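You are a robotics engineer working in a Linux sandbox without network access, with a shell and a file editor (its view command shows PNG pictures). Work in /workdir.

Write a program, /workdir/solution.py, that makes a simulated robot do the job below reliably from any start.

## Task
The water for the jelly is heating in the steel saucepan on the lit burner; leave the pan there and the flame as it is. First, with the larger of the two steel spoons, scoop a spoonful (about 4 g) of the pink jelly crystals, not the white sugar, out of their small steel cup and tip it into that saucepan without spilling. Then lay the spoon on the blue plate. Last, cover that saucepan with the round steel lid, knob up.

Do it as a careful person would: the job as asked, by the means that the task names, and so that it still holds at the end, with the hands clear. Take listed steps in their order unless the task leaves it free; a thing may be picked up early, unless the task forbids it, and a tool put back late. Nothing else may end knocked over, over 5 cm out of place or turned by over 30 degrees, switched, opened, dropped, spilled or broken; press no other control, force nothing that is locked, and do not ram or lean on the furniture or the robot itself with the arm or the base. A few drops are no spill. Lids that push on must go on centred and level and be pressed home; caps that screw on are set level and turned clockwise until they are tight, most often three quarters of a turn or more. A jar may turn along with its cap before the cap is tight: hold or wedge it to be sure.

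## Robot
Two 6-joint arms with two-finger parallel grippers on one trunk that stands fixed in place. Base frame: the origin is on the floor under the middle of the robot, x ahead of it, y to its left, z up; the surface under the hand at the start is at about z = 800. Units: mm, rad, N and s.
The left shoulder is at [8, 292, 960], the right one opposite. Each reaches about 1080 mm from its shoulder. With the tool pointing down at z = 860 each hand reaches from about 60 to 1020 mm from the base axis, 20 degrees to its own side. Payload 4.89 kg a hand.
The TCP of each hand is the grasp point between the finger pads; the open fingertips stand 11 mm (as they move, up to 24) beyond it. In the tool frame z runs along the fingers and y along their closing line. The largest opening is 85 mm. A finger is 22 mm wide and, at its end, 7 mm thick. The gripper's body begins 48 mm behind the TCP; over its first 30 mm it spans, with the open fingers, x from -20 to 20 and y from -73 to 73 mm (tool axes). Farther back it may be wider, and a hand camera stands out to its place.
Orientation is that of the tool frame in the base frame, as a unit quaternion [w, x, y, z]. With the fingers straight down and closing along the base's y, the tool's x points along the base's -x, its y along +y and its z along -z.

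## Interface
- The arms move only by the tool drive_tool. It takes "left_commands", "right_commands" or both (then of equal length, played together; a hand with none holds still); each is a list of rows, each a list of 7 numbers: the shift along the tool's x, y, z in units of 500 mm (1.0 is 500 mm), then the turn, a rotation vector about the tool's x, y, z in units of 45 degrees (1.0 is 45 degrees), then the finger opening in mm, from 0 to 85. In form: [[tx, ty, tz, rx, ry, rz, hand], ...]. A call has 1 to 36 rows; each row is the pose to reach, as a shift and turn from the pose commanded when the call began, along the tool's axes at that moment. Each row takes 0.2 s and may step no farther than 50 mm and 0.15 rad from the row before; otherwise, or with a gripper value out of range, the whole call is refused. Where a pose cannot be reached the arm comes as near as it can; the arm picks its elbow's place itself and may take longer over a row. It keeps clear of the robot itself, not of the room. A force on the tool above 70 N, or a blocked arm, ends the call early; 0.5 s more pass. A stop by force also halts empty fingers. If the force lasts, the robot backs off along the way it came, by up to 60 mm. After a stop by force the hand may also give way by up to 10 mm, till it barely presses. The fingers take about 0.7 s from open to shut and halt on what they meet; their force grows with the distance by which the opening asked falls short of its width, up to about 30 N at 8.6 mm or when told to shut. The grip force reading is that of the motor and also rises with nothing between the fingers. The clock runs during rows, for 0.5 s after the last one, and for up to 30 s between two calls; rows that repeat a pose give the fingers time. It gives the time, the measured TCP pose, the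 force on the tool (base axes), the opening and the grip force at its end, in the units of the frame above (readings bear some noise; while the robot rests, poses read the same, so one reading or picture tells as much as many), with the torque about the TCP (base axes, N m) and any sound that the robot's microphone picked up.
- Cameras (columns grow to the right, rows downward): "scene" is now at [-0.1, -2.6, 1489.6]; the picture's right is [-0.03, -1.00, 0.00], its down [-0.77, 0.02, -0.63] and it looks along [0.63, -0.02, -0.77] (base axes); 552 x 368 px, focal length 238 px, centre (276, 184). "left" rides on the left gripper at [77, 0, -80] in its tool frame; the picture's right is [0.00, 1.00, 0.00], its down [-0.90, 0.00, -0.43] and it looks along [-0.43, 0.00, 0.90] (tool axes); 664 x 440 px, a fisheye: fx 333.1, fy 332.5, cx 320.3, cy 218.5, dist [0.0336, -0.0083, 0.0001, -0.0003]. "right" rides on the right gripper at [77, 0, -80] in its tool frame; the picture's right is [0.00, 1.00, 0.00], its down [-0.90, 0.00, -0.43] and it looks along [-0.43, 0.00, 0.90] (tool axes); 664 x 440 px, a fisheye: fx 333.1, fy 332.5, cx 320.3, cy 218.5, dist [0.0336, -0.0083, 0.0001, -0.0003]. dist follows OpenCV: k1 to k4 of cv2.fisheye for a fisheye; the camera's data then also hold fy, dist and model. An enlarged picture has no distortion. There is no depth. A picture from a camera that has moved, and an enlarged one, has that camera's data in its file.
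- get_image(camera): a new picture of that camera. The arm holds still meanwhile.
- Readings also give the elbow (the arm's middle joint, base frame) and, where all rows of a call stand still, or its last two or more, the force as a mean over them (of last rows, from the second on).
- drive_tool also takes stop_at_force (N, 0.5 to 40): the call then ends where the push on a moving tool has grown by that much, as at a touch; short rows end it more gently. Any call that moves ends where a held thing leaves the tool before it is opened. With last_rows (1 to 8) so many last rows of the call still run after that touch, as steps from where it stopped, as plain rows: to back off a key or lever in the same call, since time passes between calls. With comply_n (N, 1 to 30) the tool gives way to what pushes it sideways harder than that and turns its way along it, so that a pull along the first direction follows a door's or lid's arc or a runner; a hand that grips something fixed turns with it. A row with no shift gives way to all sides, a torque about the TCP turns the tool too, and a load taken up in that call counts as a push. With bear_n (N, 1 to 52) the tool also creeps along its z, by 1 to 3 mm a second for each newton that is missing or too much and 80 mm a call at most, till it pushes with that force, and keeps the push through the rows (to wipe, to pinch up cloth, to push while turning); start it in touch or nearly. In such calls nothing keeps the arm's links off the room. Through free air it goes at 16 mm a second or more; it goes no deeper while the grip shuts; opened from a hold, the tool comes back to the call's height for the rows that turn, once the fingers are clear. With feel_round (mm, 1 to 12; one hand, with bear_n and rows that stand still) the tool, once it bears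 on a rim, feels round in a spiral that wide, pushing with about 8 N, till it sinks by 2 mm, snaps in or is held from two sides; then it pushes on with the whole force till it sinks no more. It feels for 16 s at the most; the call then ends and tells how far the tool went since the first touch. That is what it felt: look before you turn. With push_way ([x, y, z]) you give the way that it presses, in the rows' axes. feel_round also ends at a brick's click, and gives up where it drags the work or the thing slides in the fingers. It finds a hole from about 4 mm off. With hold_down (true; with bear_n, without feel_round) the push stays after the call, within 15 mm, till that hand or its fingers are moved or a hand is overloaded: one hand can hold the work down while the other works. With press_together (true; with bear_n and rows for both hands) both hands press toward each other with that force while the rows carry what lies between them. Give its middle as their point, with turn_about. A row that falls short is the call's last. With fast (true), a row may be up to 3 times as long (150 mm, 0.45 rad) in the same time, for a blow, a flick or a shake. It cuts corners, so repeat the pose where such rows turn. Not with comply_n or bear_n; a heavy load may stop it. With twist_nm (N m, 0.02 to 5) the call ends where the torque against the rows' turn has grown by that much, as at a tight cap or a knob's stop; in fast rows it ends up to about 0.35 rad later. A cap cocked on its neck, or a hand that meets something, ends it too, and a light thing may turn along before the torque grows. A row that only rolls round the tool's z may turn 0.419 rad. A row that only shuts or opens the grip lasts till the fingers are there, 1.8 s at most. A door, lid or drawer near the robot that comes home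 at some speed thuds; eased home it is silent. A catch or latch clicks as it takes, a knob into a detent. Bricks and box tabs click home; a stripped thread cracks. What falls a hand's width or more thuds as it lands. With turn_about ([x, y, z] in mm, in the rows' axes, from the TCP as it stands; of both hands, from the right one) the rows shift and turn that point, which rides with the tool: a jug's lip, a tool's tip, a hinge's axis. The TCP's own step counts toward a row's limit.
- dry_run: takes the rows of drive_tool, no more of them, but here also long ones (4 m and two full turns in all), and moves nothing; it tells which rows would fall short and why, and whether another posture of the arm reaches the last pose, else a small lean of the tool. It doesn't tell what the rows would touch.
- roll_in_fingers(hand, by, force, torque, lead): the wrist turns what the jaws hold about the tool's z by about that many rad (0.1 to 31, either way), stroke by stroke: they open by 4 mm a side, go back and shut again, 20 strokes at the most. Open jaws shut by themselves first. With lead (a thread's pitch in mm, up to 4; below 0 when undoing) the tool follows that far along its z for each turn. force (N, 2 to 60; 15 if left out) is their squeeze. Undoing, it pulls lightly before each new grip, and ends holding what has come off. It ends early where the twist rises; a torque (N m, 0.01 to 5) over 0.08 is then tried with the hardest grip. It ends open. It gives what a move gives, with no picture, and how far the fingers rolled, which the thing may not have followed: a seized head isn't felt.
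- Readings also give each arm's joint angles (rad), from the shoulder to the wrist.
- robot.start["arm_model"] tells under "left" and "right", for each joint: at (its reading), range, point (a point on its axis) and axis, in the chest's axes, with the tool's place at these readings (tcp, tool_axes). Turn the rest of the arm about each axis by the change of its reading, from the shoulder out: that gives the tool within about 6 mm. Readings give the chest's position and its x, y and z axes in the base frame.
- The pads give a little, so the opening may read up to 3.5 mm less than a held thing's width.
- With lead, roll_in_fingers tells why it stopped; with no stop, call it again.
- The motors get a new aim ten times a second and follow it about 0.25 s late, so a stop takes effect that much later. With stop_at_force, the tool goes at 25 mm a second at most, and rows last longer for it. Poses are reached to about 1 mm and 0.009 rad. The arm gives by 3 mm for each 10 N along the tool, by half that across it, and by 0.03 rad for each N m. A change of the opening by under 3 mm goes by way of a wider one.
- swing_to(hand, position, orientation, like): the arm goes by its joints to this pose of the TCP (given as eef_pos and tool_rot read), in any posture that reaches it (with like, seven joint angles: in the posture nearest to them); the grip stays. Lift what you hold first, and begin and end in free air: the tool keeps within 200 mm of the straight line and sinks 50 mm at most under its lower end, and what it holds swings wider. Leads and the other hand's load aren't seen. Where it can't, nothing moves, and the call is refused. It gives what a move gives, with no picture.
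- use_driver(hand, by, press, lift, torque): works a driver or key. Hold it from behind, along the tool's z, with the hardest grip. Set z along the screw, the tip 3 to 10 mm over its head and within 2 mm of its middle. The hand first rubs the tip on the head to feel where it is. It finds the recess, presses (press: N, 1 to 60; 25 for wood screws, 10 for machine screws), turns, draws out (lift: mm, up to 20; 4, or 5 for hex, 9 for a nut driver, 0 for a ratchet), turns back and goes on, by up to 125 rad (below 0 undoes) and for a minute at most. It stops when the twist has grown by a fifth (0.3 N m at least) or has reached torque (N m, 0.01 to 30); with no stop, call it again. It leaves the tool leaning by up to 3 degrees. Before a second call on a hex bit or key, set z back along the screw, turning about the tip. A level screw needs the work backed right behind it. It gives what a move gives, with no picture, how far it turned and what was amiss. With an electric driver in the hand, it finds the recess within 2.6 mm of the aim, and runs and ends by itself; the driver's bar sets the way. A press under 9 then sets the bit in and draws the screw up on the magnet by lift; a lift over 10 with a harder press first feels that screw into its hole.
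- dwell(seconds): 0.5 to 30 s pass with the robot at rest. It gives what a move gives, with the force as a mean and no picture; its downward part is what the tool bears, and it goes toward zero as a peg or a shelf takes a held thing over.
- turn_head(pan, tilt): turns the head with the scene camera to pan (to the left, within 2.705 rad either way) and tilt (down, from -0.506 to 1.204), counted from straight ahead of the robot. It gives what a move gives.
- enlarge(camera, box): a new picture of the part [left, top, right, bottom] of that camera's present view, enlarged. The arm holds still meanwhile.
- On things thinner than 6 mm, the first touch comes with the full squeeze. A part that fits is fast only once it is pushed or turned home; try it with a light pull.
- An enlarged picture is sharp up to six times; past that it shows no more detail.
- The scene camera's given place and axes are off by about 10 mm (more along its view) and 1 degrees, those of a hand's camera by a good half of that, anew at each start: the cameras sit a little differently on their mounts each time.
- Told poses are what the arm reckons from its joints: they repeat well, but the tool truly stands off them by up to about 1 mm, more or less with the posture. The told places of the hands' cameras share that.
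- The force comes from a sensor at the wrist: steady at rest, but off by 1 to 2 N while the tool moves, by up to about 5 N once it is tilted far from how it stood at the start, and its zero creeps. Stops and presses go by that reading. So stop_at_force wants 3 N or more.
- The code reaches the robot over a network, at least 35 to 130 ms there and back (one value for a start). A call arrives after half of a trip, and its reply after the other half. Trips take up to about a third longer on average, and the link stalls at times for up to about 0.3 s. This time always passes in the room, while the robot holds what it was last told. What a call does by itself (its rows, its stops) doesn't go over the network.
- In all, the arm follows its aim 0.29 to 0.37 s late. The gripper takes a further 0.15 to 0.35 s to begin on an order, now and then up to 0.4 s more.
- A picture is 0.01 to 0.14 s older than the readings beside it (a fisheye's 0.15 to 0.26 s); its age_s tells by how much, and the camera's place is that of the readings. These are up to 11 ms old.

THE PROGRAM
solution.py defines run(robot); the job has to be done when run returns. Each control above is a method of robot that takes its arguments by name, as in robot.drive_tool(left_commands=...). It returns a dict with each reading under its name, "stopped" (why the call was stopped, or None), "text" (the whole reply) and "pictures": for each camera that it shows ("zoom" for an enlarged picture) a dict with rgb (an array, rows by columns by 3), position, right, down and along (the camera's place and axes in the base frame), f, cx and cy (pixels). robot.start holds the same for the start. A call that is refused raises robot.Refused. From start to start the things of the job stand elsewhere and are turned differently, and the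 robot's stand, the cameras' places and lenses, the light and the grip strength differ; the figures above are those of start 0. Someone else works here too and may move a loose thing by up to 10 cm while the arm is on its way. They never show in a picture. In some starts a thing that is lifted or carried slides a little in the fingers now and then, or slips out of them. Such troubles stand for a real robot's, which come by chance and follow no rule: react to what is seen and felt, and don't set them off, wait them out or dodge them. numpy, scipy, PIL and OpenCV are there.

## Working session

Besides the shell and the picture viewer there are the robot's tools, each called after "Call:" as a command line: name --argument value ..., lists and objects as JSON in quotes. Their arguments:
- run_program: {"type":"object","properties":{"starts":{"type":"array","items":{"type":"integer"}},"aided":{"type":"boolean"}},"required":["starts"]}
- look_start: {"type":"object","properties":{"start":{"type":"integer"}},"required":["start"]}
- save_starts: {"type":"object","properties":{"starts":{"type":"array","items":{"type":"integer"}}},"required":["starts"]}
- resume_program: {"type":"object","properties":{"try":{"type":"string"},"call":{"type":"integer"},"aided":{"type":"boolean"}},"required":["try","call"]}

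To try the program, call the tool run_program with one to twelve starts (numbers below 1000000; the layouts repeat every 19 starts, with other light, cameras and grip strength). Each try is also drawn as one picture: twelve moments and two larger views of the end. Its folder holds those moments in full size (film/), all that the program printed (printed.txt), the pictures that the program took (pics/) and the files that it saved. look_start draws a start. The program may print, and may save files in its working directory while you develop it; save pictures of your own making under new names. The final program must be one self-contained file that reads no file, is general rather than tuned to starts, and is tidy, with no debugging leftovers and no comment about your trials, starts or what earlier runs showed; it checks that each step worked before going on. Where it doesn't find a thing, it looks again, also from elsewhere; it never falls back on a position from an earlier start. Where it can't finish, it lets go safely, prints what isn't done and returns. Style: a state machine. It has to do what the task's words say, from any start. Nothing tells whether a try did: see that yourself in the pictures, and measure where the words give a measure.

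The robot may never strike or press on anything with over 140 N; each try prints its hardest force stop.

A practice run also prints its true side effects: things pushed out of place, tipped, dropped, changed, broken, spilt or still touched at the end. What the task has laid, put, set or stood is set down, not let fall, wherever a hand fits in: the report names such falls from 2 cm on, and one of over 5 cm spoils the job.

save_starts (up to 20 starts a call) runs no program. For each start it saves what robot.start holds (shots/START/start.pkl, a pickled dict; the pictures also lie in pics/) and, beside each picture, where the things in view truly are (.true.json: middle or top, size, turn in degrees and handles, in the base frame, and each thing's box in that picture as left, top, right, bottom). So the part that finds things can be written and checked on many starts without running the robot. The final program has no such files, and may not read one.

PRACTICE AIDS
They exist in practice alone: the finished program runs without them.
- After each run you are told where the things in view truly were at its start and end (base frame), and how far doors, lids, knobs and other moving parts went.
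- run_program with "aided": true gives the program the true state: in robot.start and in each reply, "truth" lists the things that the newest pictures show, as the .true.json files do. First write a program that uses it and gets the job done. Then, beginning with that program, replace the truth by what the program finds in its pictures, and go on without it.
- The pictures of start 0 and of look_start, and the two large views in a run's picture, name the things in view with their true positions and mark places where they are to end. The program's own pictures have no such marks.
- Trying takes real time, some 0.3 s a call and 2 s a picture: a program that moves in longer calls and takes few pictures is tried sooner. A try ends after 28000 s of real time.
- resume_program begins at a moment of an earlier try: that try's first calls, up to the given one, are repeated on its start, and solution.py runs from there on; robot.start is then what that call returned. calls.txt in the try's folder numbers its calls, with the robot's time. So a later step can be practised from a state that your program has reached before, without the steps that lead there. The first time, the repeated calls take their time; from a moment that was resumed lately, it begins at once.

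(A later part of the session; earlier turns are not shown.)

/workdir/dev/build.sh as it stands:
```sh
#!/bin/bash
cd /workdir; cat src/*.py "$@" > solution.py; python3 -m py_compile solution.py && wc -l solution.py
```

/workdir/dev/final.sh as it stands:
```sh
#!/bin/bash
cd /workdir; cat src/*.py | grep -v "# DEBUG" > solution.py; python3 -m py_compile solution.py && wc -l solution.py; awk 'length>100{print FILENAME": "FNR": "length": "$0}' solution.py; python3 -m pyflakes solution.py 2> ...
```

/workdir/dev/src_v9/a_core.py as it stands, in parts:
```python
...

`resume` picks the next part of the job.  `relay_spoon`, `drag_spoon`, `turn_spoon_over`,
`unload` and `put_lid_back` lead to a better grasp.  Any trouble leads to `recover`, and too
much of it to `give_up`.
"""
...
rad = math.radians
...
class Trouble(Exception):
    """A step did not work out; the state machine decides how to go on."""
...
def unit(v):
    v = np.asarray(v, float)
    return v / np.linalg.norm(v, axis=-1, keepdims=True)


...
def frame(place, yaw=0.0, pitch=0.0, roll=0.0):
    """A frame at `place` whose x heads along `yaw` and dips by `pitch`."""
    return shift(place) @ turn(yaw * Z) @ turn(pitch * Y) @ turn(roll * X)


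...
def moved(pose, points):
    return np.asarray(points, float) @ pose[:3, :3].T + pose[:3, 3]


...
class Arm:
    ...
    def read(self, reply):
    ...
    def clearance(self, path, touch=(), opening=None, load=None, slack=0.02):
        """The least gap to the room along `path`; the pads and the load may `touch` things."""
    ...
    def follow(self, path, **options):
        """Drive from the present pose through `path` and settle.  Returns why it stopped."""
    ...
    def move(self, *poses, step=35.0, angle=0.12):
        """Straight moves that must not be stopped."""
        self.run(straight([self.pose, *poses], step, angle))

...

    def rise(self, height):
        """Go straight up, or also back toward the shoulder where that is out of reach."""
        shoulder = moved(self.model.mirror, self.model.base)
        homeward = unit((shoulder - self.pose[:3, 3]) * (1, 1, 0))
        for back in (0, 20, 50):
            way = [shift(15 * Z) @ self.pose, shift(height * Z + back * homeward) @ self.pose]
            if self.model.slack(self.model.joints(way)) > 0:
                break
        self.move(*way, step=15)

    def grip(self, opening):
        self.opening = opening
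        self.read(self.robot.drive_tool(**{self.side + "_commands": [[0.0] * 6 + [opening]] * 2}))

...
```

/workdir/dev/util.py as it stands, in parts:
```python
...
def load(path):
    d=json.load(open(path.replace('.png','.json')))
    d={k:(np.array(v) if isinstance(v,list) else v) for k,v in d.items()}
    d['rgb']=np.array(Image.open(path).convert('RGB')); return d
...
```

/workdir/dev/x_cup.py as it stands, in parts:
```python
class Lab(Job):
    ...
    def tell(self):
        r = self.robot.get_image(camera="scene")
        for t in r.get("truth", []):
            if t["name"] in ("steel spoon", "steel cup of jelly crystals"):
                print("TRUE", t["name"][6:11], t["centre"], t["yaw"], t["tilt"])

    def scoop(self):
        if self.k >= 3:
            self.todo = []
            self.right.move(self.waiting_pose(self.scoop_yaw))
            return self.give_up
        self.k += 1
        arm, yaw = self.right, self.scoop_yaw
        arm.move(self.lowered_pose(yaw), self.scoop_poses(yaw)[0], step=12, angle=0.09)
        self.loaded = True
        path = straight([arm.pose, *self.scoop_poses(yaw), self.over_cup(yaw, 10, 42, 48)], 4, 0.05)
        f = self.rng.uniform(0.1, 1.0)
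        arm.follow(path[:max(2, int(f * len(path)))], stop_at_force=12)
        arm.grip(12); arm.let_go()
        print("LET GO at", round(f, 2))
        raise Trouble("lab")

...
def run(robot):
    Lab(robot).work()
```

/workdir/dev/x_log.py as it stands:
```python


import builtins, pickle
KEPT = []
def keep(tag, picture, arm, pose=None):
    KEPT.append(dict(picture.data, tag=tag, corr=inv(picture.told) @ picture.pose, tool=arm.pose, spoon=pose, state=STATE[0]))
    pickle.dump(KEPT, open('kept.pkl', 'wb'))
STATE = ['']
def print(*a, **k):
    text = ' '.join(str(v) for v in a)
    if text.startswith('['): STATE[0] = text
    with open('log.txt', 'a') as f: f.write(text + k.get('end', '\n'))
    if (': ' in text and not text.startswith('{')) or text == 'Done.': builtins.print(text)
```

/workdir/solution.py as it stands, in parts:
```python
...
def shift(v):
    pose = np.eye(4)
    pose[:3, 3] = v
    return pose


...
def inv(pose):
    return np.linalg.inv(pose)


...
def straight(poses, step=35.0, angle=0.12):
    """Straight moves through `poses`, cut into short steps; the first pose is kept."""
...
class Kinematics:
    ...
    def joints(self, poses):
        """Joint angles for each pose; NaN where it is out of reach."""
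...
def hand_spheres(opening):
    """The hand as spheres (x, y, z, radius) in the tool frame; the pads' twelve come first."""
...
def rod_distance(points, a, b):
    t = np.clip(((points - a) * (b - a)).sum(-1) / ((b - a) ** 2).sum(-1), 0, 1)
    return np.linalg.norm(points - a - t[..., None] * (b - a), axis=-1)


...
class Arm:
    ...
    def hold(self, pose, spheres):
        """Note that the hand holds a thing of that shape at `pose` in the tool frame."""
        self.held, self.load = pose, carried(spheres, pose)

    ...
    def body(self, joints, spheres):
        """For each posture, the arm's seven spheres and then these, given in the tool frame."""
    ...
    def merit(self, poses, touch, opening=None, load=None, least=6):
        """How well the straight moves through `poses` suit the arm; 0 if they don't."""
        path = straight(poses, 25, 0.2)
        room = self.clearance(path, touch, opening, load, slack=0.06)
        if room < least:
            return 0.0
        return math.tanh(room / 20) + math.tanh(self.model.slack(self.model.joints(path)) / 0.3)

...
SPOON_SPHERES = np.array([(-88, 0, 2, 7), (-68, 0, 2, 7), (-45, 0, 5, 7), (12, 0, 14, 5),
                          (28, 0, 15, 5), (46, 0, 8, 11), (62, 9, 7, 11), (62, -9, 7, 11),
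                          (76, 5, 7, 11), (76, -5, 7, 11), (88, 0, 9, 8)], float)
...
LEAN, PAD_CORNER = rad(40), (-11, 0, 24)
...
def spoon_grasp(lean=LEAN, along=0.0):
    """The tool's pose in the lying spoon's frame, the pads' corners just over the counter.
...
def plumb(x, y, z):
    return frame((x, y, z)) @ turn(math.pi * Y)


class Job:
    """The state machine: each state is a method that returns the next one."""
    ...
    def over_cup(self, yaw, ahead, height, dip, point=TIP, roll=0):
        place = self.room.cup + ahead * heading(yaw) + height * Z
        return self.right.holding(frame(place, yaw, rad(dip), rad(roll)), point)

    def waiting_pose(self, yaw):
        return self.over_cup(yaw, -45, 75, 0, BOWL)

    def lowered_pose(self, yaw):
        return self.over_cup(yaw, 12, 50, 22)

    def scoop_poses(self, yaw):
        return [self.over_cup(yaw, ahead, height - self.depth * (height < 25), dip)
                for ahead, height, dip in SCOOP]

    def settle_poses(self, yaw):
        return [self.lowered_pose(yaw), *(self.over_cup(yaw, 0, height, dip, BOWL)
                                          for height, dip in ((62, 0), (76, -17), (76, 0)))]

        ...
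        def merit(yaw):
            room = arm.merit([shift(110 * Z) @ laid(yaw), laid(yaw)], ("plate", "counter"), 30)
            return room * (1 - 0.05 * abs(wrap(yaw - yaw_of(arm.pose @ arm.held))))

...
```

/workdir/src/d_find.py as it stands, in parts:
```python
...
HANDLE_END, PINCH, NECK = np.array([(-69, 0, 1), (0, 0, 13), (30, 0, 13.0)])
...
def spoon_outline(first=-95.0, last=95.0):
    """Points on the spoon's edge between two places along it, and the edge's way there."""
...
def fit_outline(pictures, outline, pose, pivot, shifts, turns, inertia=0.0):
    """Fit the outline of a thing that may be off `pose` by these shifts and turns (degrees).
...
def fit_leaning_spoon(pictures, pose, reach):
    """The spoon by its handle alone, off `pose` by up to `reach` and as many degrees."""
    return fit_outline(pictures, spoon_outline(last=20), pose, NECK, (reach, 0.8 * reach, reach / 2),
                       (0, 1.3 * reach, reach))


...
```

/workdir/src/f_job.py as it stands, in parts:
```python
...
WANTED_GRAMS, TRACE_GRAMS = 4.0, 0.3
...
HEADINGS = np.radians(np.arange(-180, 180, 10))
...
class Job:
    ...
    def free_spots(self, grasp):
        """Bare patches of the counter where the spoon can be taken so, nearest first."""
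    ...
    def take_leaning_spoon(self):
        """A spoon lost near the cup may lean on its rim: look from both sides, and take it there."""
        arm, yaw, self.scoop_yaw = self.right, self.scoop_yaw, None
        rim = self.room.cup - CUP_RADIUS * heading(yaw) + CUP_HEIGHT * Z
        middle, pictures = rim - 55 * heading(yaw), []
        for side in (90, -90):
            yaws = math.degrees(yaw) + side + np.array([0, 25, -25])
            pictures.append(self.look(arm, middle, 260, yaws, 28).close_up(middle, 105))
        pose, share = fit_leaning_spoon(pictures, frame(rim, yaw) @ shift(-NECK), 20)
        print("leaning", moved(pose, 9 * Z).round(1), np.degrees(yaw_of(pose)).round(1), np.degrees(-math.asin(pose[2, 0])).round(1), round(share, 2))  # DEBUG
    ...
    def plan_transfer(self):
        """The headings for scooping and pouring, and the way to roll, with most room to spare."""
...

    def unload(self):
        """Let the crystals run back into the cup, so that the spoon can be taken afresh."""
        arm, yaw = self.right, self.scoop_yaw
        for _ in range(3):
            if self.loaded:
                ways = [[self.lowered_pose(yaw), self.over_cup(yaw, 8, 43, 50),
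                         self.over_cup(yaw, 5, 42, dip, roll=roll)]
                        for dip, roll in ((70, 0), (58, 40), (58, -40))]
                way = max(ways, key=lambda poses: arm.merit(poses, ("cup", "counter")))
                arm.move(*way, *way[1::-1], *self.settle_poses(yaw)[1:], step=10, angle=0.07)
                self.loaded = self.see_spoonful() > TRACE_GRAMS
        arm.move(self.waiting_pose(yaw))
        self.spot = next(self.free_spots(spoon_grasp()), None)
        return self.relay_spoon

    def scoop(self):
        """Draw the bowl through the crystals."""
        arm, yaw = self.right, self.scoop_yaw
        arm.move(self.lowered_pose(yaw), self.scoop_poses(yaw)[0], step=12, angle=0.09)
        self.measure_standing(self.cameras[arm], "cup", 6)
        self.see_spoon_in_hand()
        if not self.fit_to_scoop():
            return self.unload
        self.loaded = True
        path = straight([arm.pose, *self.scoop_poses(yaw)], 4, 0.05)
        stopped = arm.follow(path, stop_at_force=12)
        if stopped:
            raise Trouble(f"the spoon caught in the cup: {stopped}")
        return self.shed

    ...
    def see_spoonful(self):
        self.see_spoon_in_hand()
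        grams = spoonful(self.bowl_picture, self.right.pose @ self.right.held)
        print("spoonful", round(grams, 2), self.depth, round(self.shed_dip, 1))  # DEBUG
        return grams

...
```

View /tmp/b.png

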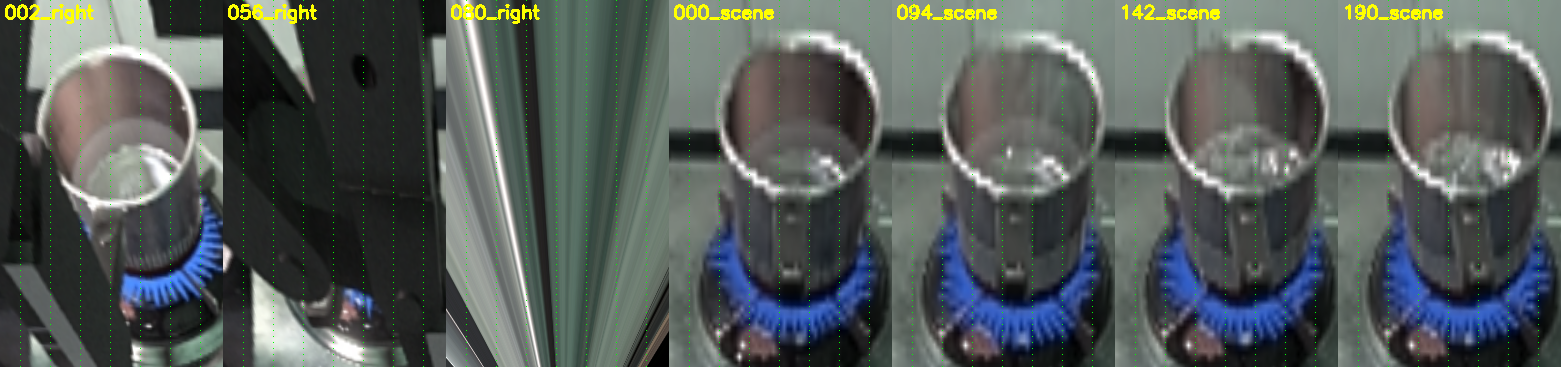

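```bash
cd /workdir && sed -n 32,58p runs/039_start1/log.txt | cut -c1-170; cat > dev/t_knock.py <<'E'
import sys,pickle,numpy as np,builtins
sys.path.insert(0,'/workdir')
import solution as S
from solution import *
S.print=lambda *a,**k:None
print=builtins.print
class R:
    start=pickle.load(open('/workdir/shots/1/start.pkl','rb'))
job=Job(R()); room=job.room; arm=job.right
room.cup=np.array([649.5,80,800]); room.pan=np.array([916.7,2.6,991.5]); room.plate=np.array([575,-282,800.]); room.lid=np.array([528,299,800.])
room.arms['left']=job.left.body(job.left.model.joints(plumb(340,600,1250)),hand_spheres(85))[0]
K=pickle.load(open('/workdir/runs/039_start1/kept.pkl','rb'))
def handle(poses,op=8):
    path=straight(list(poses),8,.04); b=arm.body(arm.model.joints(path),hand_spheres(op))
    d=rod_distance(b[...,:3],room.pan+(-88,5,-8),room.pan+(-202,12,24))-19-b[...,3]
    i,k=np.unravel_index(np.nanargmin(d),d.shape); return round(float(d[i,k]),1),int(i),len(path),int(k)-7-28
for i,k in enumerate(K): print(i,k['tag'],k['state'],k['tool'][:3,3].round(),handle([k['tool']]))
i=[n for n,k in enumerate(K) if k['tag']=='leaning'][2]
pose=K[i]['spoon']; g=spoon_grasp(LEAN,-12)
print('down',handle([K[i]['tool'],pose@g,shift(25*Z)@pose@g]))
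arm.hold(inv(K[i+1]['tool'])@K[i+1]['spoon'],SPOON_SPHERES); arm.opening=0
for yaw in np.radians([-50,-60,-40]):
  for dip,roll in ((70,0),(58,40),(58,-40)):
    way=[job.lowered_pose(yaw),job.over_cup(yaw,8,43,50),job.over_cup(yaw,5,42,dip,roll=roll)]
    print(np.degrees(yaw),dip,roll,round(arm.merit(way,('cup','counter')),2),handle([K[i+1]['tool'],*way]),handle([*way[::-1],*job.settle_poses(yaw)[1:],job.waiting_pose(yaw)]),'scoop',handle(job.scoop_poses(yaw)))
E
python3 dev/t_knock.py
```

```text
[scoop] LET GO at 0.52
scoop: lab
[recover] [take_leaning_spoon] TRUE spoon [610.0, 131.0, 845.0] -55.0 18
TRUE cup o [649.0, 79.0, 821.0] 169.0 0
leaning [609.4 131.9 845.9] -55.2 18.8 1.0
leaning [609.2 132.4 845.8] -55.0 18.8 0.81 -12
gripped 40.0 8.5 [-0.1 -0.6  0.8]
in hand [ 1.5 -0.1 -1.4] [-2. -2.  0.] 0.76 8.5
[unload] in hand [ 2.1 -0.   0.1] [-0. -1. -0.] 0.87 8.5
spoonful 0.0 0.0 48.4
[relay_spoon] set down [ 0.3  0.4 10.5] [-0.2 -1.6  1.6]
[take_spoon] lying roll 0.0 0.95 0.95 spoon [595.7 -20.4 800. ] -13.4 0.95 over False 0.95 0.83
lying roll 0.0 0.89 0.89 spoon [597.4 -18.7 800. ] -13.7 0.89 over False 0.89 0.73
aside -1.12
lying roll 0.0 0.83 0.83 spoon [597.5 -19.5 800. ] -13.5 0.83 over False 0.83 0.7
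aside 0.41
reached [0.38 0.32 0.24]
gripped 40.0 7.1 [-1.1 -1.8  0.8]
in hand [-0.9  0.3  0.5] [-6. -2.  1.] 0.93 7.1
bite 12.6 0.6
[resume] [go_to_cup] measure cup 0.81 [649.7  80.4 841.5] [0.2 0.5 0. ] 0.28
in hand [-0.6  0.5  0.8] [-5. -0.  1.] 0.78 7.1
bite 12.9 0.6
[scoop] LET GO at 0.4
scoop: lab
[recover] [take_leaning_spoon] TRUE spoon [583.0, 66.0, 842.0] 11.0 11
TRUE cup o [649.0, 79.0, 821.0] 169.0 0
0 lying [take_spoon] [ 642.  -59. 1021.] (56.9, 0, 1, -7)
1 lying [take_spoon] [597. -67. 872.] (106.0, 0, 1, 7)
2 lying [take_spoon] [599. -66. 828.] (119.3, 0, 1, 7)
3 lying [take_spoon] [ 636.  -67. 1021.] (64.0, 0, 1, -7)
4 lying [take_spoon] [593. -65. 871.] (103.9, 0, 1, 5)
5 lying [take_spoon] [ 674.   20. 1021.] (4.4, 0, 1, -16)
6 lying [649.7  79.6 841.5] [ 1.7 -4.4  0. ] 0.23 [588.  -5. 871.] (86.8, 0, 1, 5)
7 lying [649.7  79.6 841.5] [ 1.7 -4.4  0. ] 0.23 [639.   1. 826.] (53.3, 0, 1, 5)
8 bowl [649.7  79.6 841.5] [ 1.7 -4.4  0. ] 0.23 [588.  -4. 871.] (87.0, 0, 1, 5)
9 bowl [649.5  80.  841.5] [-0.5 -1.9  0. ] 0.21 [575. 168. 886.] (171.2, 0, 1, 5)
10 leaning [take_leaning_spoon] [ 612.  163. 1013.] (100.9, 0, 1, -3)
11 leaning [take_leaning_spoon] [ 612.  163. 1013.] (100.9, 0, 1, -3)
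12 leaning [take_leaning_spoon] [611. 130. 911.] (74.2, 0, 1, 5)
13 bowl [take_leaning_spoon] [602. 142. 894.] (85.8, 0, 1, 5)
14 bowl [unload] [595. 144. 893.] (130.2, 0, 1, 5)
15 lying [take_spoon] [ 626.   -4. 1022.] (50.8, 0, 1, -16)
16 lying [take_spoon] [589. -20. 871.] (88.8, 0, 1, 5)
17 lying [take_spoon] [590. -19. 826.] (99.1, 0, 1, 5)
18 bowl [take_spoon] [591. -20. 872.] (87.2, 0, 1, 5)
19 bowl [649.7  80.4 841.5] [0.2 0.5 0. ] 0.28 [537.  59. 889.] (134.3, 0, 1, 5)
20 leaning [take_leaning_spoon] [ 548.   90. 1012.] (129.0, 0, 1, -3)
21 leaning [take_leaning_spoon] [ 548.   90. 1012.] (129.0, 0, 1, -3)
22 leaning [take_leaning_spoon] [575.  66. 908.] (88.0, 0, 1, 5)
23 bowl [take_leaning_spoon] [567.  64. 891.] (93.5, 0, 1, 5)
24 bowl [unload] [566.  64. 895.] (106.0, 0, 1, 5)
25 lying [take_spoon] [ 628.   -2. 1021.] (48.0, 0, 1, -16)
26 lying [take_spoon] [591. -15. 871.] (86.6, 0, 1, 5)
27 lying [take_spoon] [591. -17. 826.] (97.3, 0, 1, 5)
28 bowl [take_spoon] [591. -17. 872.] (86.0, 0, 1, 5)
29 bowl [649.8  80.3 841.5] [ 0.1 -0.1  0. ] 0.29 [538.  60. 888.] (136.3, 0, 1, 5)
30 leaning [take_leaning_spoon] [ 548.   90. 1013.] (129.4, 0, 1, -3)
31 leaning [take_leaning_spoon] [ 548.   90. 1013.] (129.4, 0, 1, -3)
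32 leaning [take_leaning_spoon] [580.  70. 910.] (78.8, 0, 1, 5)
33 bowl [take_leaning_spoon] [568.  70. 894.] (84.8, 0, 1, 5)
34 bowl [unload] [565.  65. 890.] (118.9, 0, 1, 5)
35 lying [take_spoon] [ 6.290e+02 -1.000e+00  1.021e+03] (46.4, 0, 1, -16)
36 lying [take_spoon] [593. -11. 871.] (83.4, 0, 1, 5)
37 lying [take_spoon] [593. -14. 826.] (94.1, 0, 1, 5)
38 bowl [take_spoon] [593. -14. 872.] (83.8, 0, 1, 5)
39 bowl [649.5  80.1 841.5] [-0.3 -0.2  0. ] 0.28 [535.  80. 890.] (148.0, 0, 1, 5)
down (74.2, 0, 11, 5)
-50.0 70 0 0.0 (-27.8, 22, 26, 5) (-27.8, 3, 55, 5) scoop (-1.5, 2, 19, 5)
-50.0 58 40 0.0 (1.9, 16, 35, 5) (1.9, 18, 64, 5) scoop (-1.5, 2, 19, 5)
-50.0 58 -40 0.0 (-3.5, 19, 35, 5) (-3.5, 15, 64, 5) scoop (-1.5, 2, 19, 5)
-59.99999999999999 70 0 0.0 (-13.2, 23, 27, 5) (-13.2, 3, 55, 5) scoop (3.8, 2, 19, 5)
-59.99999999999999 58 40 1.31 (6.8, 17, 36, 5) (6.8, 18, 64, 5) scoop (3.8, 2, 19, 5)
-59.99999999999999 58 -40 0.0 (-8.0, 23, 36, 5) (-8.0, 12, 64, 5) scoop (3.8, 2, 19, 5)
-40.0 70 0 0.0 (-35.7, 26, 30, 5) (-35.7, 3, 55, 5) scoop (-3.9, 2, 19, 5)
-40.0 58 40 0.0 (-1.1, 21, 39, 5) (-1.1, 17, 64, 5) scoop (-3.9, 2, 19, 5)
-40.0 58 -40 0.0 (-0.9, 21, 39, 5) (-0.9, 17, 64, 5) scoop (-3.9, 2, 19, 5)
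```

```bash
cd /workdir && python3 - <<'E'
p='/workdir/src/f_job.py'
s=open(p).read()
a=s.index('    def unload(self):'); b=s.index('    def scoop(self):')
s=s[:a]+'''    def plan_unloading(self):
        """The nearest heading with room to tip the spoon into the cup, and the poses for that."""
        arm = self.right
        for yaw in self.scoop_yaw + np.array(sorted(HEADINGS[12:25], key=abs)):
            down = [self.lowered_pose(yaw), self.over_cup(yaw, 8, 43, 50)]
            ways = [[*down, self.over_cup(yaw, 5, 42, dip, roll=roll), *down[::-1],
                     *self.settle_poses(yaw)[1:]] for dip, roll in ((70, 0), (58, 40), (58, -40))]
            merits = [arm.merit([arm.pose, *way], ("cup", "counter"), least=2) for way in ways]
            if max(merits):
                return yaw, ways[np.argmax(merits)]
        raise Trouble("no room to empty the spoon")

    def unload(self):
        """Let the crystals run back into the cup, so that the spoon can be taken afresh."""
        for _ in range(3):
            if self.loaded:
                self.scoop_yaw, way = self.plan_unloading()
                self.right.move(*way, step=10, angle=0.07)
                self.loaded = self.see_spoonful() > TRACE_GRAMS
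        self.right.move(self.waiting_pose(self.scoop_yaw))
        self.spot = next(self.free_spots(spoon_grasp()), None)
        return self.relay_spoon

'''+s[b:]
s=s.replace("for yaw in self.scoop_yaw + np.array(sorted(HEADINGS[12:25], key=abs)):","for yaw in self.scoop_yaw + np.radians(sorted(range(-60, 61, 10), key=abs)):")
s=s.replace('''        """A spoon lost near the cup may lean on its rim: look from both sides, and take it there."""''','''        """A spoon lost near the cup may lean on its rim: look from both sides, and take it."""''')
open(p,'w').write(s)

p='/workdir/src/a_core.py'
s=open(p).read()
a=s.index('    def rise(self, height):'); b=s.index('    def grip(self, opening):')
s=s[:a]+'''    def rise(self, height):
        """Go straight up, or also back toward the shoulder where reach or room is short."""
        shoulder = moved(self.model.mirror, self.model.base)
        homeward = unit((shoulder - self.pose[:3, 3]) * (1, 1, 0))
        tops = [shift(height * Z + back * homeward) @ self.pose for back in (0, 20, 50)]
        rooms = [min(self.clearance(top, ("cup", "lid", "pan"), slack=0), 3) for top in tops]
        self.move(shift(15 * Z) @ self.pose, tops[np.argmax(rooms)], step=15)

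'''+s[b:]
s=s.replace('''`resume` picks the next part of the job.  `relay_spoon`, `drag_spoon`, `turn_spoon_over`,
`unload` and `put_lid_back` lead to a better grasp.  Any trouble leads to `recover`, and too
much of it to `give_up`.''','''`resume` picks the next part of the job.  `relay_spoon`, `drag_spoon`, `turn_spoon_over`,
`take_leaning_spoon`, `unload` and `put_lid_back` lead to a better grasp.  Any trouble leads
to `recover`, and too much of it to `give_up`.''')
open(p,'w').write(s)
p='/workdir/src/d_find.py'
s=open(p).read()
s=s.replace('''    return fit_outline(pictures, spoon_outline(last=20), pose, NECK, (reach, 0.8 * reach, reach / 2),
                       (0, 1.3 * reach, reach))''','''    return fit_outline(pictures, spoon_outline(last=20), pose, NECK,
                       (reach, 0.8 * reach, reach / 2), (0, 1.3 * reach, reach))''')
s=s.replace('''"""The spoon by its handle alone, off `pose` by up to `reach` and as many degrees."""''','''"""The spoon by its handle alone, off `pose` by about `reach` in mm and in degrees."""''')
open(p,'w').write(s)
E
dev/final.sh; python3 dev/lint.py; cat > dev/t_unl.py <<'E'
import sys,pickle,json,glob,numpy as np,builtins
sys.path.insert(0,'/workdir')
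from solution import *
from multiprocessing import Pool
def job(n):
    class R: start=pickle.load(open(f'/workdir/shots/{n}/start.pkl','rb'))
    T={t['name']:np.array(t['centre']) for t in json.load(open(glob.glob(f'/workdir/shots/{n}/pics/*scene*.true.json')[0]))['things']}
    job=Job(R()); room=job.room; arm=job.right; arm.opening=0
    f=lambda k:np.r_[T[k][:2],800.]
    room.cup,room.plate,room.lid=f('steel cup of jelly crystals'),f('side plate'),f('saucepan lid'); room.pan=np.r_[T['steel saucepan'][:2]+(68,-5),991.5]
    room.arms['left']=job.left.body(job.left.model.joints(plumb(340,600,1250)),hand_spheres(85))[0]
    arm.hold(inv(spoon_grasp()),SPOON_SPHERES); yaw,_=job.plan_transfer(); out=[]
    for al,dx,dz,pitch,roll,lean in ((0,0,0,0,0,40),(-12,0,0,0,0,40),(-27,0,0,0,0,20),(0,-9,-6,16,0,40),(0,-15,0,-16,0,40),(0,0,0,0,16,40),(0,0,0,0,-16,40)):
        arm.hold(inv(spoon_grasp(rad(lean),al))@frame(PINCH+(dx,0,dz),0,rad(pitch),rad(roll))@shift(-PINCH),SPOON_SPHERES)
        job.scoop_yaw=yaw; arm.pose=job.settle_poses(yaw)[-1]
        try: y,w=job.plan_unloading(); out.append(f'{np.degrees(y-yaw):.0f}/{arm.clearance(straight([w[-1],job.waiting_pose(y)]),("cup",)):.0f}')
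        except Trouble: out.append('NONE')
    return n,round(np.degrees(yaw)),*out
if __name__=='__main__':
    with Pool(2) as P:
        for r in P.map(job,range(19)): print(*r)
E
python3 dev/t_unl.py
```

```text
1661 solution.py
lint done
0 80 0/52 0/52 0/52 30/59 0/52 0/52 0/52
1 0 0/55 0/55 NONE -20/34 -60/43 -20/50 -40/44
2 80 0/59 0/59 0/59 10/58 0/56 0/58 0/58
3 90 0/58 0/58 0/59 0/58 0/56 0/58 0/58
4 80 0/53 0/53 0/44 NONE 0/48 0/59 0/26
5 0 0/59 0/59 0/58 -10/34 0/56 0/49 -10/58
6 80 0/59 0/59 0/59 0/59 0/56 0/59 0/58
7 80 0/59 0/58 0/59 20/59 0/56 0/59 0/59
8 90 0/59 0/59 0/58 20/54 0/56 0/59 0/59
9 -20 0/31 0/22 0/59 0/-1 0/56 0/31 0/15
10 90 0/58 0/58 0/58 0/59 0/56 0/58 0/59
11 90 0/59 0/58 0/58 10/55 0/56 0/59 0/59
12 80 0/58 0/59 0/59 0/58 0/56 0/58 0/58
13 70 0/58 0/58 0/59 30/34 0/56 0/59 0/49
14 80 0/58 0/58 0/59 10/59 0/56 0/59 0/59
15 80 0/58 0/58 0/58 0/59 0/56 0/59 0/58
16 90 0/59 0/58 0/58 NONE 0/56 0/58 0/59
17 80 0/58 0/59 0/58 20/59 0/56 0/58 0/58
18 80 0/58 0/59 0/58 20/59 0/56 0/58 0/58
```

```bash
cd /workdir && python3 - <<'E'
p='/workdir/src/f_job.py'
s=open(p).read()
s=s.replace('''                     *self.settle_poses(yaw)[1:]] for dip, roll in ((70, 0), (58, 40), (58, -40))]''','''                     self.settle_poses(yaw)[-1]] for dip, roll in ((70, 0), (58, 40), (58, -40))]''')
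open(p,'w').write(s)
E
dev/final.sh; python3 dev/t_unl.py
```

```text
1661 solution.py
0 80 0/52 0/52 0/52 0/52 0/52 0/52 0/52
1 0 0/55 0/55 NONE 0/55 -60/43 -20/50 -40/44
2 80 0/59 0/59 0/59 0/58 0/56 0/58 0/58
3 90 0/58 0/58 0/59 0/58 0/56 0/58 0/58
4 80 0/53 0/53 0/44 0/59 0/48 0/59 0/26
5 0 0/59 0/59 0/58 0/46 0/56 0/49 -10/58
6 80 0/59 0/59 0/59 0/59 0/56 0/59 0/58
7 80 0/59 0/58 0/59 0/58 0/56 0/59 0/59
8 90 0/59 0/59 0/58 0/58 0/56 0/59 0/59
9 -20 0/31 0/22 0/59 0/-1 0/56 0/31 0/15
10 90 0/58 0/58 0/58 0/59 0/56 0/58 0/59
11 90 0/59 0/58 0/58 0/58 0/56 0/59 0/59
12 80 0/58 0/59 0/59 0/58 0/56 0/58 0/58
13 70 0/58 0/58 0/59 0/58 0/56 0/59 0/49
14 80 0/58 0/58 0/59 0/59 0/56 0/59 0/59
15 80 0/58 0/58 0/58 0/59 0/56 0/59 0/58
16 90 0/59 0/58 0/58 0/59 0/56 0/58 0/59
17 80 0/58 0/59 0/58 0/59 0/56 0/58 0/58
18 80 0/58 0/59 0/58 0/56 0/56 0/58 0/58
```

```bash
cd /workdir && python3 - <<'E'
p='dev/x_cup.py'; s=open(p).read()
a=s.index('        arm.move(self.lowered_pose(yaw), self.scoop_poses'); b=s.index('        arm.grip(12)')
s=s[:a]+'''        lead = straight([arm.pose, self.lowered_pose(yaw), self.scoop_poses(yaw)[0]], 12, 0.09)
        if self.k == 1:
            arm.run(lead)
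            self.loaded = True
            path = straight([arm.pose, *self.scoop_poses(yaw), self.over_cup(yaw, 10, 42, 48)], 4, 0.05)
            f = self.rng.uniform(0.55, 1.0)
            arm.follow(path[:max(2, int(f * len(path)))], stop_at_force=12)
        else:
            f = self.rng.uniform(0.7, 1.0) if self.k == 2 else self.rng.uniform(0.2, 0.6)
            arm.run(lead[:max(2, int(f * len(lead)))])
'''+s[b:]
s=s.replace('"steel cup of jelly crystals")','"steel cup of jelly crystals", "steel saucepan")')
open(p,'w').write(s)
E
dev/build.sh dev/x_log.py dev/x_cup.py
```

```text
1752 solution.py
```

Call:
run_program --starts '[1,5,9,11]' --aided true

```text
start 1: the program ran to its end; ended at 491 s after 202 calls; force stops 0; side effects: none; picture: runs/040_start1/film.png
truly, at the start (base frame, mm): steel spoon middle [601.0, -66.0, 809.0], turned 26.0 degrees; steel cup of jelly crystals middle [649.0, 79.0, 821.0], turned 169.0 degrees; steel saucepan middle [847.0, 6.0, 970.0], turned 175.0 degrees; side plate middle [575.0, -282.0, 810.0], turned 145.0 degrees; saucepan lid middle [528.0, 299.0, 816.0], turned -44.0 degrees
truly, at the end (base frame, mm): steel spoon middle [607.0, -48.0, 809.0], turned -3.0 degrees; steel cup of jelly crystals middle [649.0, 79.0, 821.0], turned 169.0 degrees; steel saucepan middle [847.0, 6.0, 970.0], turned 175.0 degrees; side plate middle [575.0, -282.0, 810.0], turned 145.0 degrees; saucepan lid middle [528.0, 299.0, 816.0], turned -44.0 degrees
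truly, parts that move: left burner knob turns from 0 (shut) to 140 (open) degrees: 90 at the start, 90 to 90 on the way, 90 at the end; right burner knob turns from 0 (shut) to 140 (open) degrees: 0 at the start, 0 to 0 on the way, 0 at the end; right crockery cupboard door turns from 0 (shut) to 108 (open) degrees: 0 at the start, 0 to 0 on the way, 0 at the end
scoop: lab
scoop: lab
scoop: lab
Done.

start 5: the program ran to its end; ended at 435 s after 179 calls; force stops 0; side effects: none; picture: runs/040_start5/film.png
truly, at the start (base frame, mm): steel spoon middle [521.0, -64.0, 809.0], turned 14.0 degrees; steel cup of jelly crystals middle [577.0, 79.0, 821.0], turned 167.0 degrees; steel saucepan middle [797.0, 6.0, 970.0], turned 175.0 degrees; side plate middle [539.0, -314.0, 810.0], turned 18.0 degrees; saucepan lid middle [519.0, 325.0, 816.0], turned -11.0 degrees; right burner knob middle [679.0, -352.0, 856.0], turned to 0.0 degrees (shut 0.0, open 140.0); left burner knob middle [679.0, 3.0, 856.0], turned to 90.0 degrees (shut 0.0, open 140.0)
truly, at the end (base frame, mm): steel spoon middle [520.0, -55.0, 809.0], turned 5.0 degrees; steel cup of jelly crystals middle [574.0, 78.0, 821.0], turned 166.0 degrees; steel saucepan middle [797.0, 6.0, 970.0], turned 175.0 degrees; side plate middle [539.0, -314.0, 810.0], turned 18.0 degrees; saucepan lid middle [519.0, 325.0, 816.0], turned -11.0 degrees
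truly, parts that move: right burner knob turns from 0 (shut) to 140 (open) degrees: 0 at the start, 0 to 0 on the way, 0 at the end; left burner knob turns from 0 (shut) to 140 (open) degrees: 90 at the start, 90 to 90 on the way, 90 at the end; right crockery cupboard door turns from 0 (shut) to 108 (open) degrees: 0 at the start, 0 to 0 on the way, 0 at the end
scoop: lab
scoop: lab
scoop: lab
Done.

start 9: the program ran to its end; ended at 453 s after 179 calls; force stops 0; side effects: none; picture: runs/040_start9/film.png
truly, at the start (base frame, mm): steel spoon middle [391.0, -94.0, 809.0], turned 5.0 degrees; steel cup of jelly crystals middle [512.0, 36.0, 821.0], turned 162.0 degrees; steel saucepan middle [747.0, -44.0, 970.0], turned 175.0 degrees; side plate middle [405.0, -250.0, 810.0], turned -4.0 degrees; saucepan lid middle [425.0, 241.0, 816.0], turned -127.0 degrees; right burner knob middle [629.0, -402.0, 856.0], turned to 0.0 degrees (shut 0.0, open 140.0); left burner knob middle [629.0, -47.0, 856.0], turned to 90.0 degrees (shut 0.0, open 140.0)
truly, at the end (base frame, mm): steel spoon middle [440.0, -97.0, 809.0], turned 7.0 degrees; steel cup of jelly crystals middle [512.0, 36.0, 821.0], turned 162.0 degrees; steel saucepan middle [747.0, -44.0, 970.0], turned 175.0 degrees; side plate middle [405.0, -250.0, 810.0], turned -4.0 degrees; saucepan lid middle [425.0, 241.0, 816.0], turned -127.0 degrees
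truly, parts that move: right burner knob turns from 0 (shut) to 140 (open) degrees: 0 at the start, 0 to 0 on the way, 0 at the end; left burner knob turns from 0 (shut) to 140 (open) degrees: 90 at the start, 90 to 90 on the way, 90 at the end; right crockery cupboard door turns from 0 (shut) to 108 (open) degrees: 0 at the start, 0 to 0 on the way, 0 at the end
scoop: lab
scoop: lab
scoop: lab
Done.

start 11: the program ran to its end; ended at 394 s after 182 calls; force stops 0; side effects: none; picture: runs/040_start11/film.png
truly, at the start (base frame, mm): steel spoon middle [449.0, 41.0, 809.0], turned 173.0 degrees; steel cup of jelly crystals middle [399.0, 165.0, 821.0], turned -55.0 degrees; steel saucepan middle [747.0, 56.0, 970.0], turned 175.0 degrees; side plate middle [462.0, -169.0, 810.0], turned -76.0 degrees; saucepan lid middle [446.0, 372.0, 816.0], turned 107.0 degrees; right burner knob middle [629.0, -302.0, 856.0], turned to 0.0 degrees (shut 0.0, open 140.0); left burner knob middle [629.0, 53.0, 856.0], turned to 90.0 degrees (shut 0.0, open 140.0)
truly, at the end (base frame, mm): steel spoon middle [448.0, 39.0, 809.0], turned 147.0 degrees; steel cup of jelly crystals middle [399.0, 165.0, 821.0], turned -55.0 degrees; steel saucepan middle [747.0, 56.0, 970.0], turned 175.0 degrees; side plate middle [462.0, -169.0, 810.0], turned -76.0 degrees; saucepan lid middle [446.0, 372.0, 816.0], turned 107.0 degrees
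truly, parts that move: right burner knob turns from 0 (shut) to 140 (open) degrees: 0 at the start, 0 to 0 on the way, 0 at the end; left burner knob turns from 0 (shut) to 140 (open) degrees: 90 at the start, 90 to 90 on the way, 90 at the end; right crockery cupboard door turns from 0 (shut) to 108 (open) degrees: 0 at the start, 0 to 0 on the way, 0 at the end
scoop: lab
scoop: lab
scoop: lab
Done.
```

```bash
cd /workdir && for s in 1 5 9 11; do echo == $s; grep "TRUE spoon\|^leaning\|LET GO\|survey\]\|no clear\|dragg" runs/040_start$s/log.txt | sed 's/\[recover\] \[take_leaning_spoon\]//; s/array//g' | cut -c1-150; done
```

```text
== 1
[survey] {'cup': (0.77, ([648.,  84.])), 'plate': (0.74, ([ 578., -282.])), 'lid': (0.84, ([528., 302.])), 'spoon': (0.73, ([606., -58.]))}
[scoop] LET GO at 0.89
 TRUE spoon [584.0, 67.0, 842.0] 9.0 11
leaning [583.5  67.2 842.4] 8.0 10.7 1.0
leaning [583.6  67.3 842.5] 8.3 10.3 0.8 -12
[scoop] LET GO at 0.72
 TRUE spoon [584.0, 68.0, 840.0] 9.0 7
leaning [583.7  68.  841.3] 7.7 7.2 1.0
leaning [583.7  68.  841.4] 7.9 7.0 0.81 -12
[scoop] LET GO at 0.59
 TRUE spoon [585.0, 70.0, 840.0] 7.0 7
leaning [583.5  70.  840.8] 6.3 7.2 1.0
leaning [583.9  69.8 841.2] 6.2 7.1 0.81 -12
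== 5
[survey] {'cup': (0.77, ([576.,  76.])), 'plate': (0.67, ([ 540., -310.])), 'lid': (0.82, ([516., 320.])), 'spoon': (0.86, ([522., -68.]))}
[scoop] LET GO at 0.59
 TRUE spoon [513.0, 70.0, 844.0] 8.0 17
leaning [513.2  70.8 845.6] 7.4 16.2 1.0
leaning [513.   71.1 845.7] 7.4 16.3 0.98 -12
[scoop] LET GO at 0.72
 TRUE spoon [508.0, 70.0, 840.0] 7.0 7
leaning [508.1  71.4 841.3] 6.3 7.2 1.0
leaning [508.1  71.4 841.3] 6.3 7.1 0.83 -12
[scoop] LET GO at 0.46
 TRUE spoon [525.0, 120.0, 840.0] -42.0 7
leaning [523.8 121.6 840.4] -42.9 7.2 1.0
leaning [524.3 121.4 840.4] -43.0 7.4 0.82 -12
== 9
[survey] {'cup': (0.77, ([512.,  36.])), 'plate': (0.76, ([ 402., -256.])), 'lid': (0.86, ([424., 240.])), 'spoon': (0.84, ([ 390., -100.]))}
[scoop] LET GO at 0.56
 TRUE spoon [446.0, 45.0, 844.0] -6.0 15
leaning [444.6  45.2 844.7] -5.6 14.7 1.0
leaning [444.2  44.7 845.2] -5.6 14.6 0.97 -12
[scoop] LET GO at 0.96
 TRUE spoon [499.0, -27.0, 841.0] 81.0 10
leaning [498.4 -28.  842.4] 82.0 9.2 0.95
leaning [498.7 -28.  842.5] 82.0 8.9 0.95 -12
[scoop] LET GO at 0.28
 TRUE spoon [497.0, -63.0, 834.0] 81.0 24
leaning [497.7 -63.6 834.8] 78.6 -15.6 0.86
leaning [498.1 -63.8 835.4] 78.4 -16.0 0.79 -12
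== 11
[survey] {'cup': (0.77, ([408., 152.])), 'plate': (0.75, ([ 470., -178.])), 'lid': (0.85, ([450., 368.])), 'spoon': (0.87, ([454.,  34.]))}
[scoop] LET GO at 0.91
 TRUE spoon [397.0, 99.0, 842.0] 88.0 12
leaning [396.6 101.  843.8] 87.1 11.6 1.0
leaning [396.2 101.3 843.9] 86.9 11.4 0.97 -12
[scoop] LET GO at 0.79
 TRUE spoon [399.0, 100.0, 841.0] 89.0 10
leaning [398.8 100.8 842.9] 88.5 9.5 1.0
leaning [398.5 100.8 842.7] 88.3 9.7 0.98 -12
[scoop] LET GO at 0.43
 TRUE spoon [398.0, 99.0, 839.0] 88.0 5
leaning [397.4  99.8 840.5] 88.0 4.9 0.97
leaning [397.1  99.3 840.5] 87.8 4.9 0.93 -12
```

```bash
cd /workdir && dev/final.sh && python3 dev/lint.py; grep -n "DEBUG\|pickle\|open(\|keep(" solution.py; diff dev/solution_v9.py solution.py | grep '^>' | cut -c3- | sed -n 1,130p; cd dev && timeout 500 python3 t_all.py 0 12 2>&1 | tail -3
```

```text
1661 solution.py
`take_leaning_spoon`, `unload` and `put_lid_back` lead to a better grasp.  Any trouble leads
to `recover`, and too much of it to `give_up`.
        """Go straight up, or also back toward the shoulder where reach or room is short."""
        tops = [shift(height * Z + back * homeward) @ self.pose for back in (0, 20, 50)]
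        rooms = [min(self.clearance(top, ("cup", "lid", "pan"), slack=0), 3) for top in tops]
        self.move(shift(15 * Z) @ self.pose, tops[np.argmax(rooms)], step=15)
HANDLE_END, PINCH, NECK = np.array([(-69, 0, 1), (0, 0, 13), (30, 0, 13.0)])
BOWL, TIP = np.array([(64, 0, 11.5), (95, 0, 12.3)])
def agreement(picture, edges, outline, pose, trials, step):
    """For each trial shift and turn of `pose`, how well an edge runs along each outline point."""
    points, ways = moved(pose, outline[0]), outline[1] @ pose[:3, :3].T
    along = (picture.pixels(points + ways) - picture.pixels(points)) @ (1, 1j)
    across = -(along / np.abs(along)) ** 2
    blur = max(0.6 * step / picture.grain(points.mean(0)), 0.8)
    soft = cv2.GaussianBlur(edges, (0, 0), blur) * math.hypot(1, blur)
    found = []
    for some in np.array_split(trials, len(trials) // 1000 + 1):
        turned = outline[0] @ Rotation.from_rotvec(some[:, 3:]).as_matrix().transpose(0, 2, 1)
        found.append(picture.sample(moved(pose, turned + some[:, None, :3]), soft)[0])
    found = np.concatenate(found)
    return np.minimum(found[..., 0] * across.real + found[..., 1] * across.imag, 1)


def fit_outline(pictures, outline, pose, pivot, shifts, turns, inertia=0.0):
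    outline, pose = (outline[0] - pivot, outline[1]), pose @ shift(pivot)
    views = [(picture, sharp_edges(picture)) for picture in pictures]
    swings = np.cross(np.eye(3)[:, None], outline[0])
        agree = np.hstack([agreement(*view, outline, pose, trials, step) for view in views])
    upright, share = fit_outline([picture], outline, pose, 0 * Z, (reach, reach, 0),
    askew, askew_share = fit_outline([picture], outline, upright, 0 * Z, (2, 4, 0), (19, 0, 2))
    return fit_outline([picture], (moved(OVERTURNED, points), ways @ OVERTURNED[:3, :3].T), pose,
def fit_leaning_spoon(pictures, pose, reach):
    """The spoon by its handle alone, off `pose` by about `reach` in mm and in degrees."""
    return fit_outline(pictures, spoon_outline(last=20), pose, NECK,
                       (reach, 0.8 * reach, reach / 2), (0, 1.3 * reach, reach))


    return fit_outline([picture], spoon_outline(29), pose, PINCH, (14, 0, 7), (11, 15, 3), 0.008)
    return fit_outline([picture], lid_outline(96), pose, KNOB, (10, 1.5, 11), (22, 18, 0))
    return fit_outline([picture], lid_outline(180), pose, 0 * Z, (16, 16, 0), (12, 12, 0))
    def grip_spoon(self, grasp):
        arm, width = self.right, pinched(grasp)[1]
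        opening = arm.opening
        arm.grip(0)
        if not max(3, width - 6) < arm.width < width + 6:
            arm.grip(opening)
            raise Trouble("the fingers missed the spoon")
        arm.hold(inv(grasp), SPOON_SPHERES)
        self.grasp = grasp

        along = pinched(grasp)[0]
        self.grip_spoon(grasp)
        arm.came_from, self.laid = self.spoon, False
    def take_leaning_spoon(self):
        """A spoon lost near the cup may lean on its rim: look from both sides, and take it."""
        arm, yaw, self.scoop_yaw = self.right, self.scoop_yaw, None
        rim = self.room.cup - CUP_RADIUS * heading(yaw) + CUP_HEIGHT * Z
        middle, pictures = rim - 55 * heading(yaw), []
        for side in (90, -90):
            yaws = math.degrees(yaw) + side + np.array([0, 25, -25])
            pictures.append(self.look(arm, middle, 260, yaws, 28).close_up(middle, 105))
        pose, share = fit_leaning_spoon(pictures, frame(rim, yaw) @ shift(-NECK), 20)
        if share < 0.68 or moved(pose, NECK)[2] < COUNTER + 30:
            return self.survey
        self.scoop_yaw = yaw
        for lean, along in itertools.product((LEAN, rad(20)), (-12, -20, -27)):
            grasp = spoon_grasp(lean, along)
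            if arm.merit([pose @ shift(45 * Z) @ grasp, pose @ grasp], (), 24, least=4):
                break
        else:
            raise Trouble("no room to get at the spoon")
        arm.travel(pose @ shift(45 * Z) @ grasp, opening=24)
        pictures.append(self.cameras[arm].close_up(moved(pose, PINCH), 70))
        pose, share = fit_leaning_spoon(pictures, pose, 2)
        if arm.feel(pose @ grasp, 6):
            raise Trouble("something is in the fingers' way")
        self.grip_spoon(grasp)
        self.loaded = True
        arm.move(shift(25 * Z) @ arm.pose, step=5)
        self.see_spoon_in_hand()
        return self.unload

    def plan_unloading(self):
        """The nearest heading with room to tip the spoon into the cup, and the poses for that."""
        arm = self.right
        for yaw in self.scoop_yaw + np.radians(sorted(range(-60, 61, 10), key=abs)):
            down = [self.lowered_pose(yaw), self.over_cup(yaw, 8, 43, 50)]
            ways = [[*down, self.over_cup(yaw, 5, 42, dip, roll=roll), *down[::-1],
                     self.settle_poses(yaw)[-1]] for dip, roll in ((70, 0), (58, 40), (58, -40))]
            merits = [arm.merit([arm.pose, *way], ("cup", "counter"), least=2) for way in ways]
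            if max(merits):
                return yaw, ways[np.argmax(merits)]
        raise Trouble("no room to empty the spoon")

                self.scoop_yaw, way = self.plan_unloading()
                self.right.move(*way, step=10, angle=0.07)
        self.right.move(self.waiting_pose(self.scoop_yaw))
            if POUR in self.todo and self.scoop_yaw is not None:
                return self.take_leaning_spoon
12 12
```

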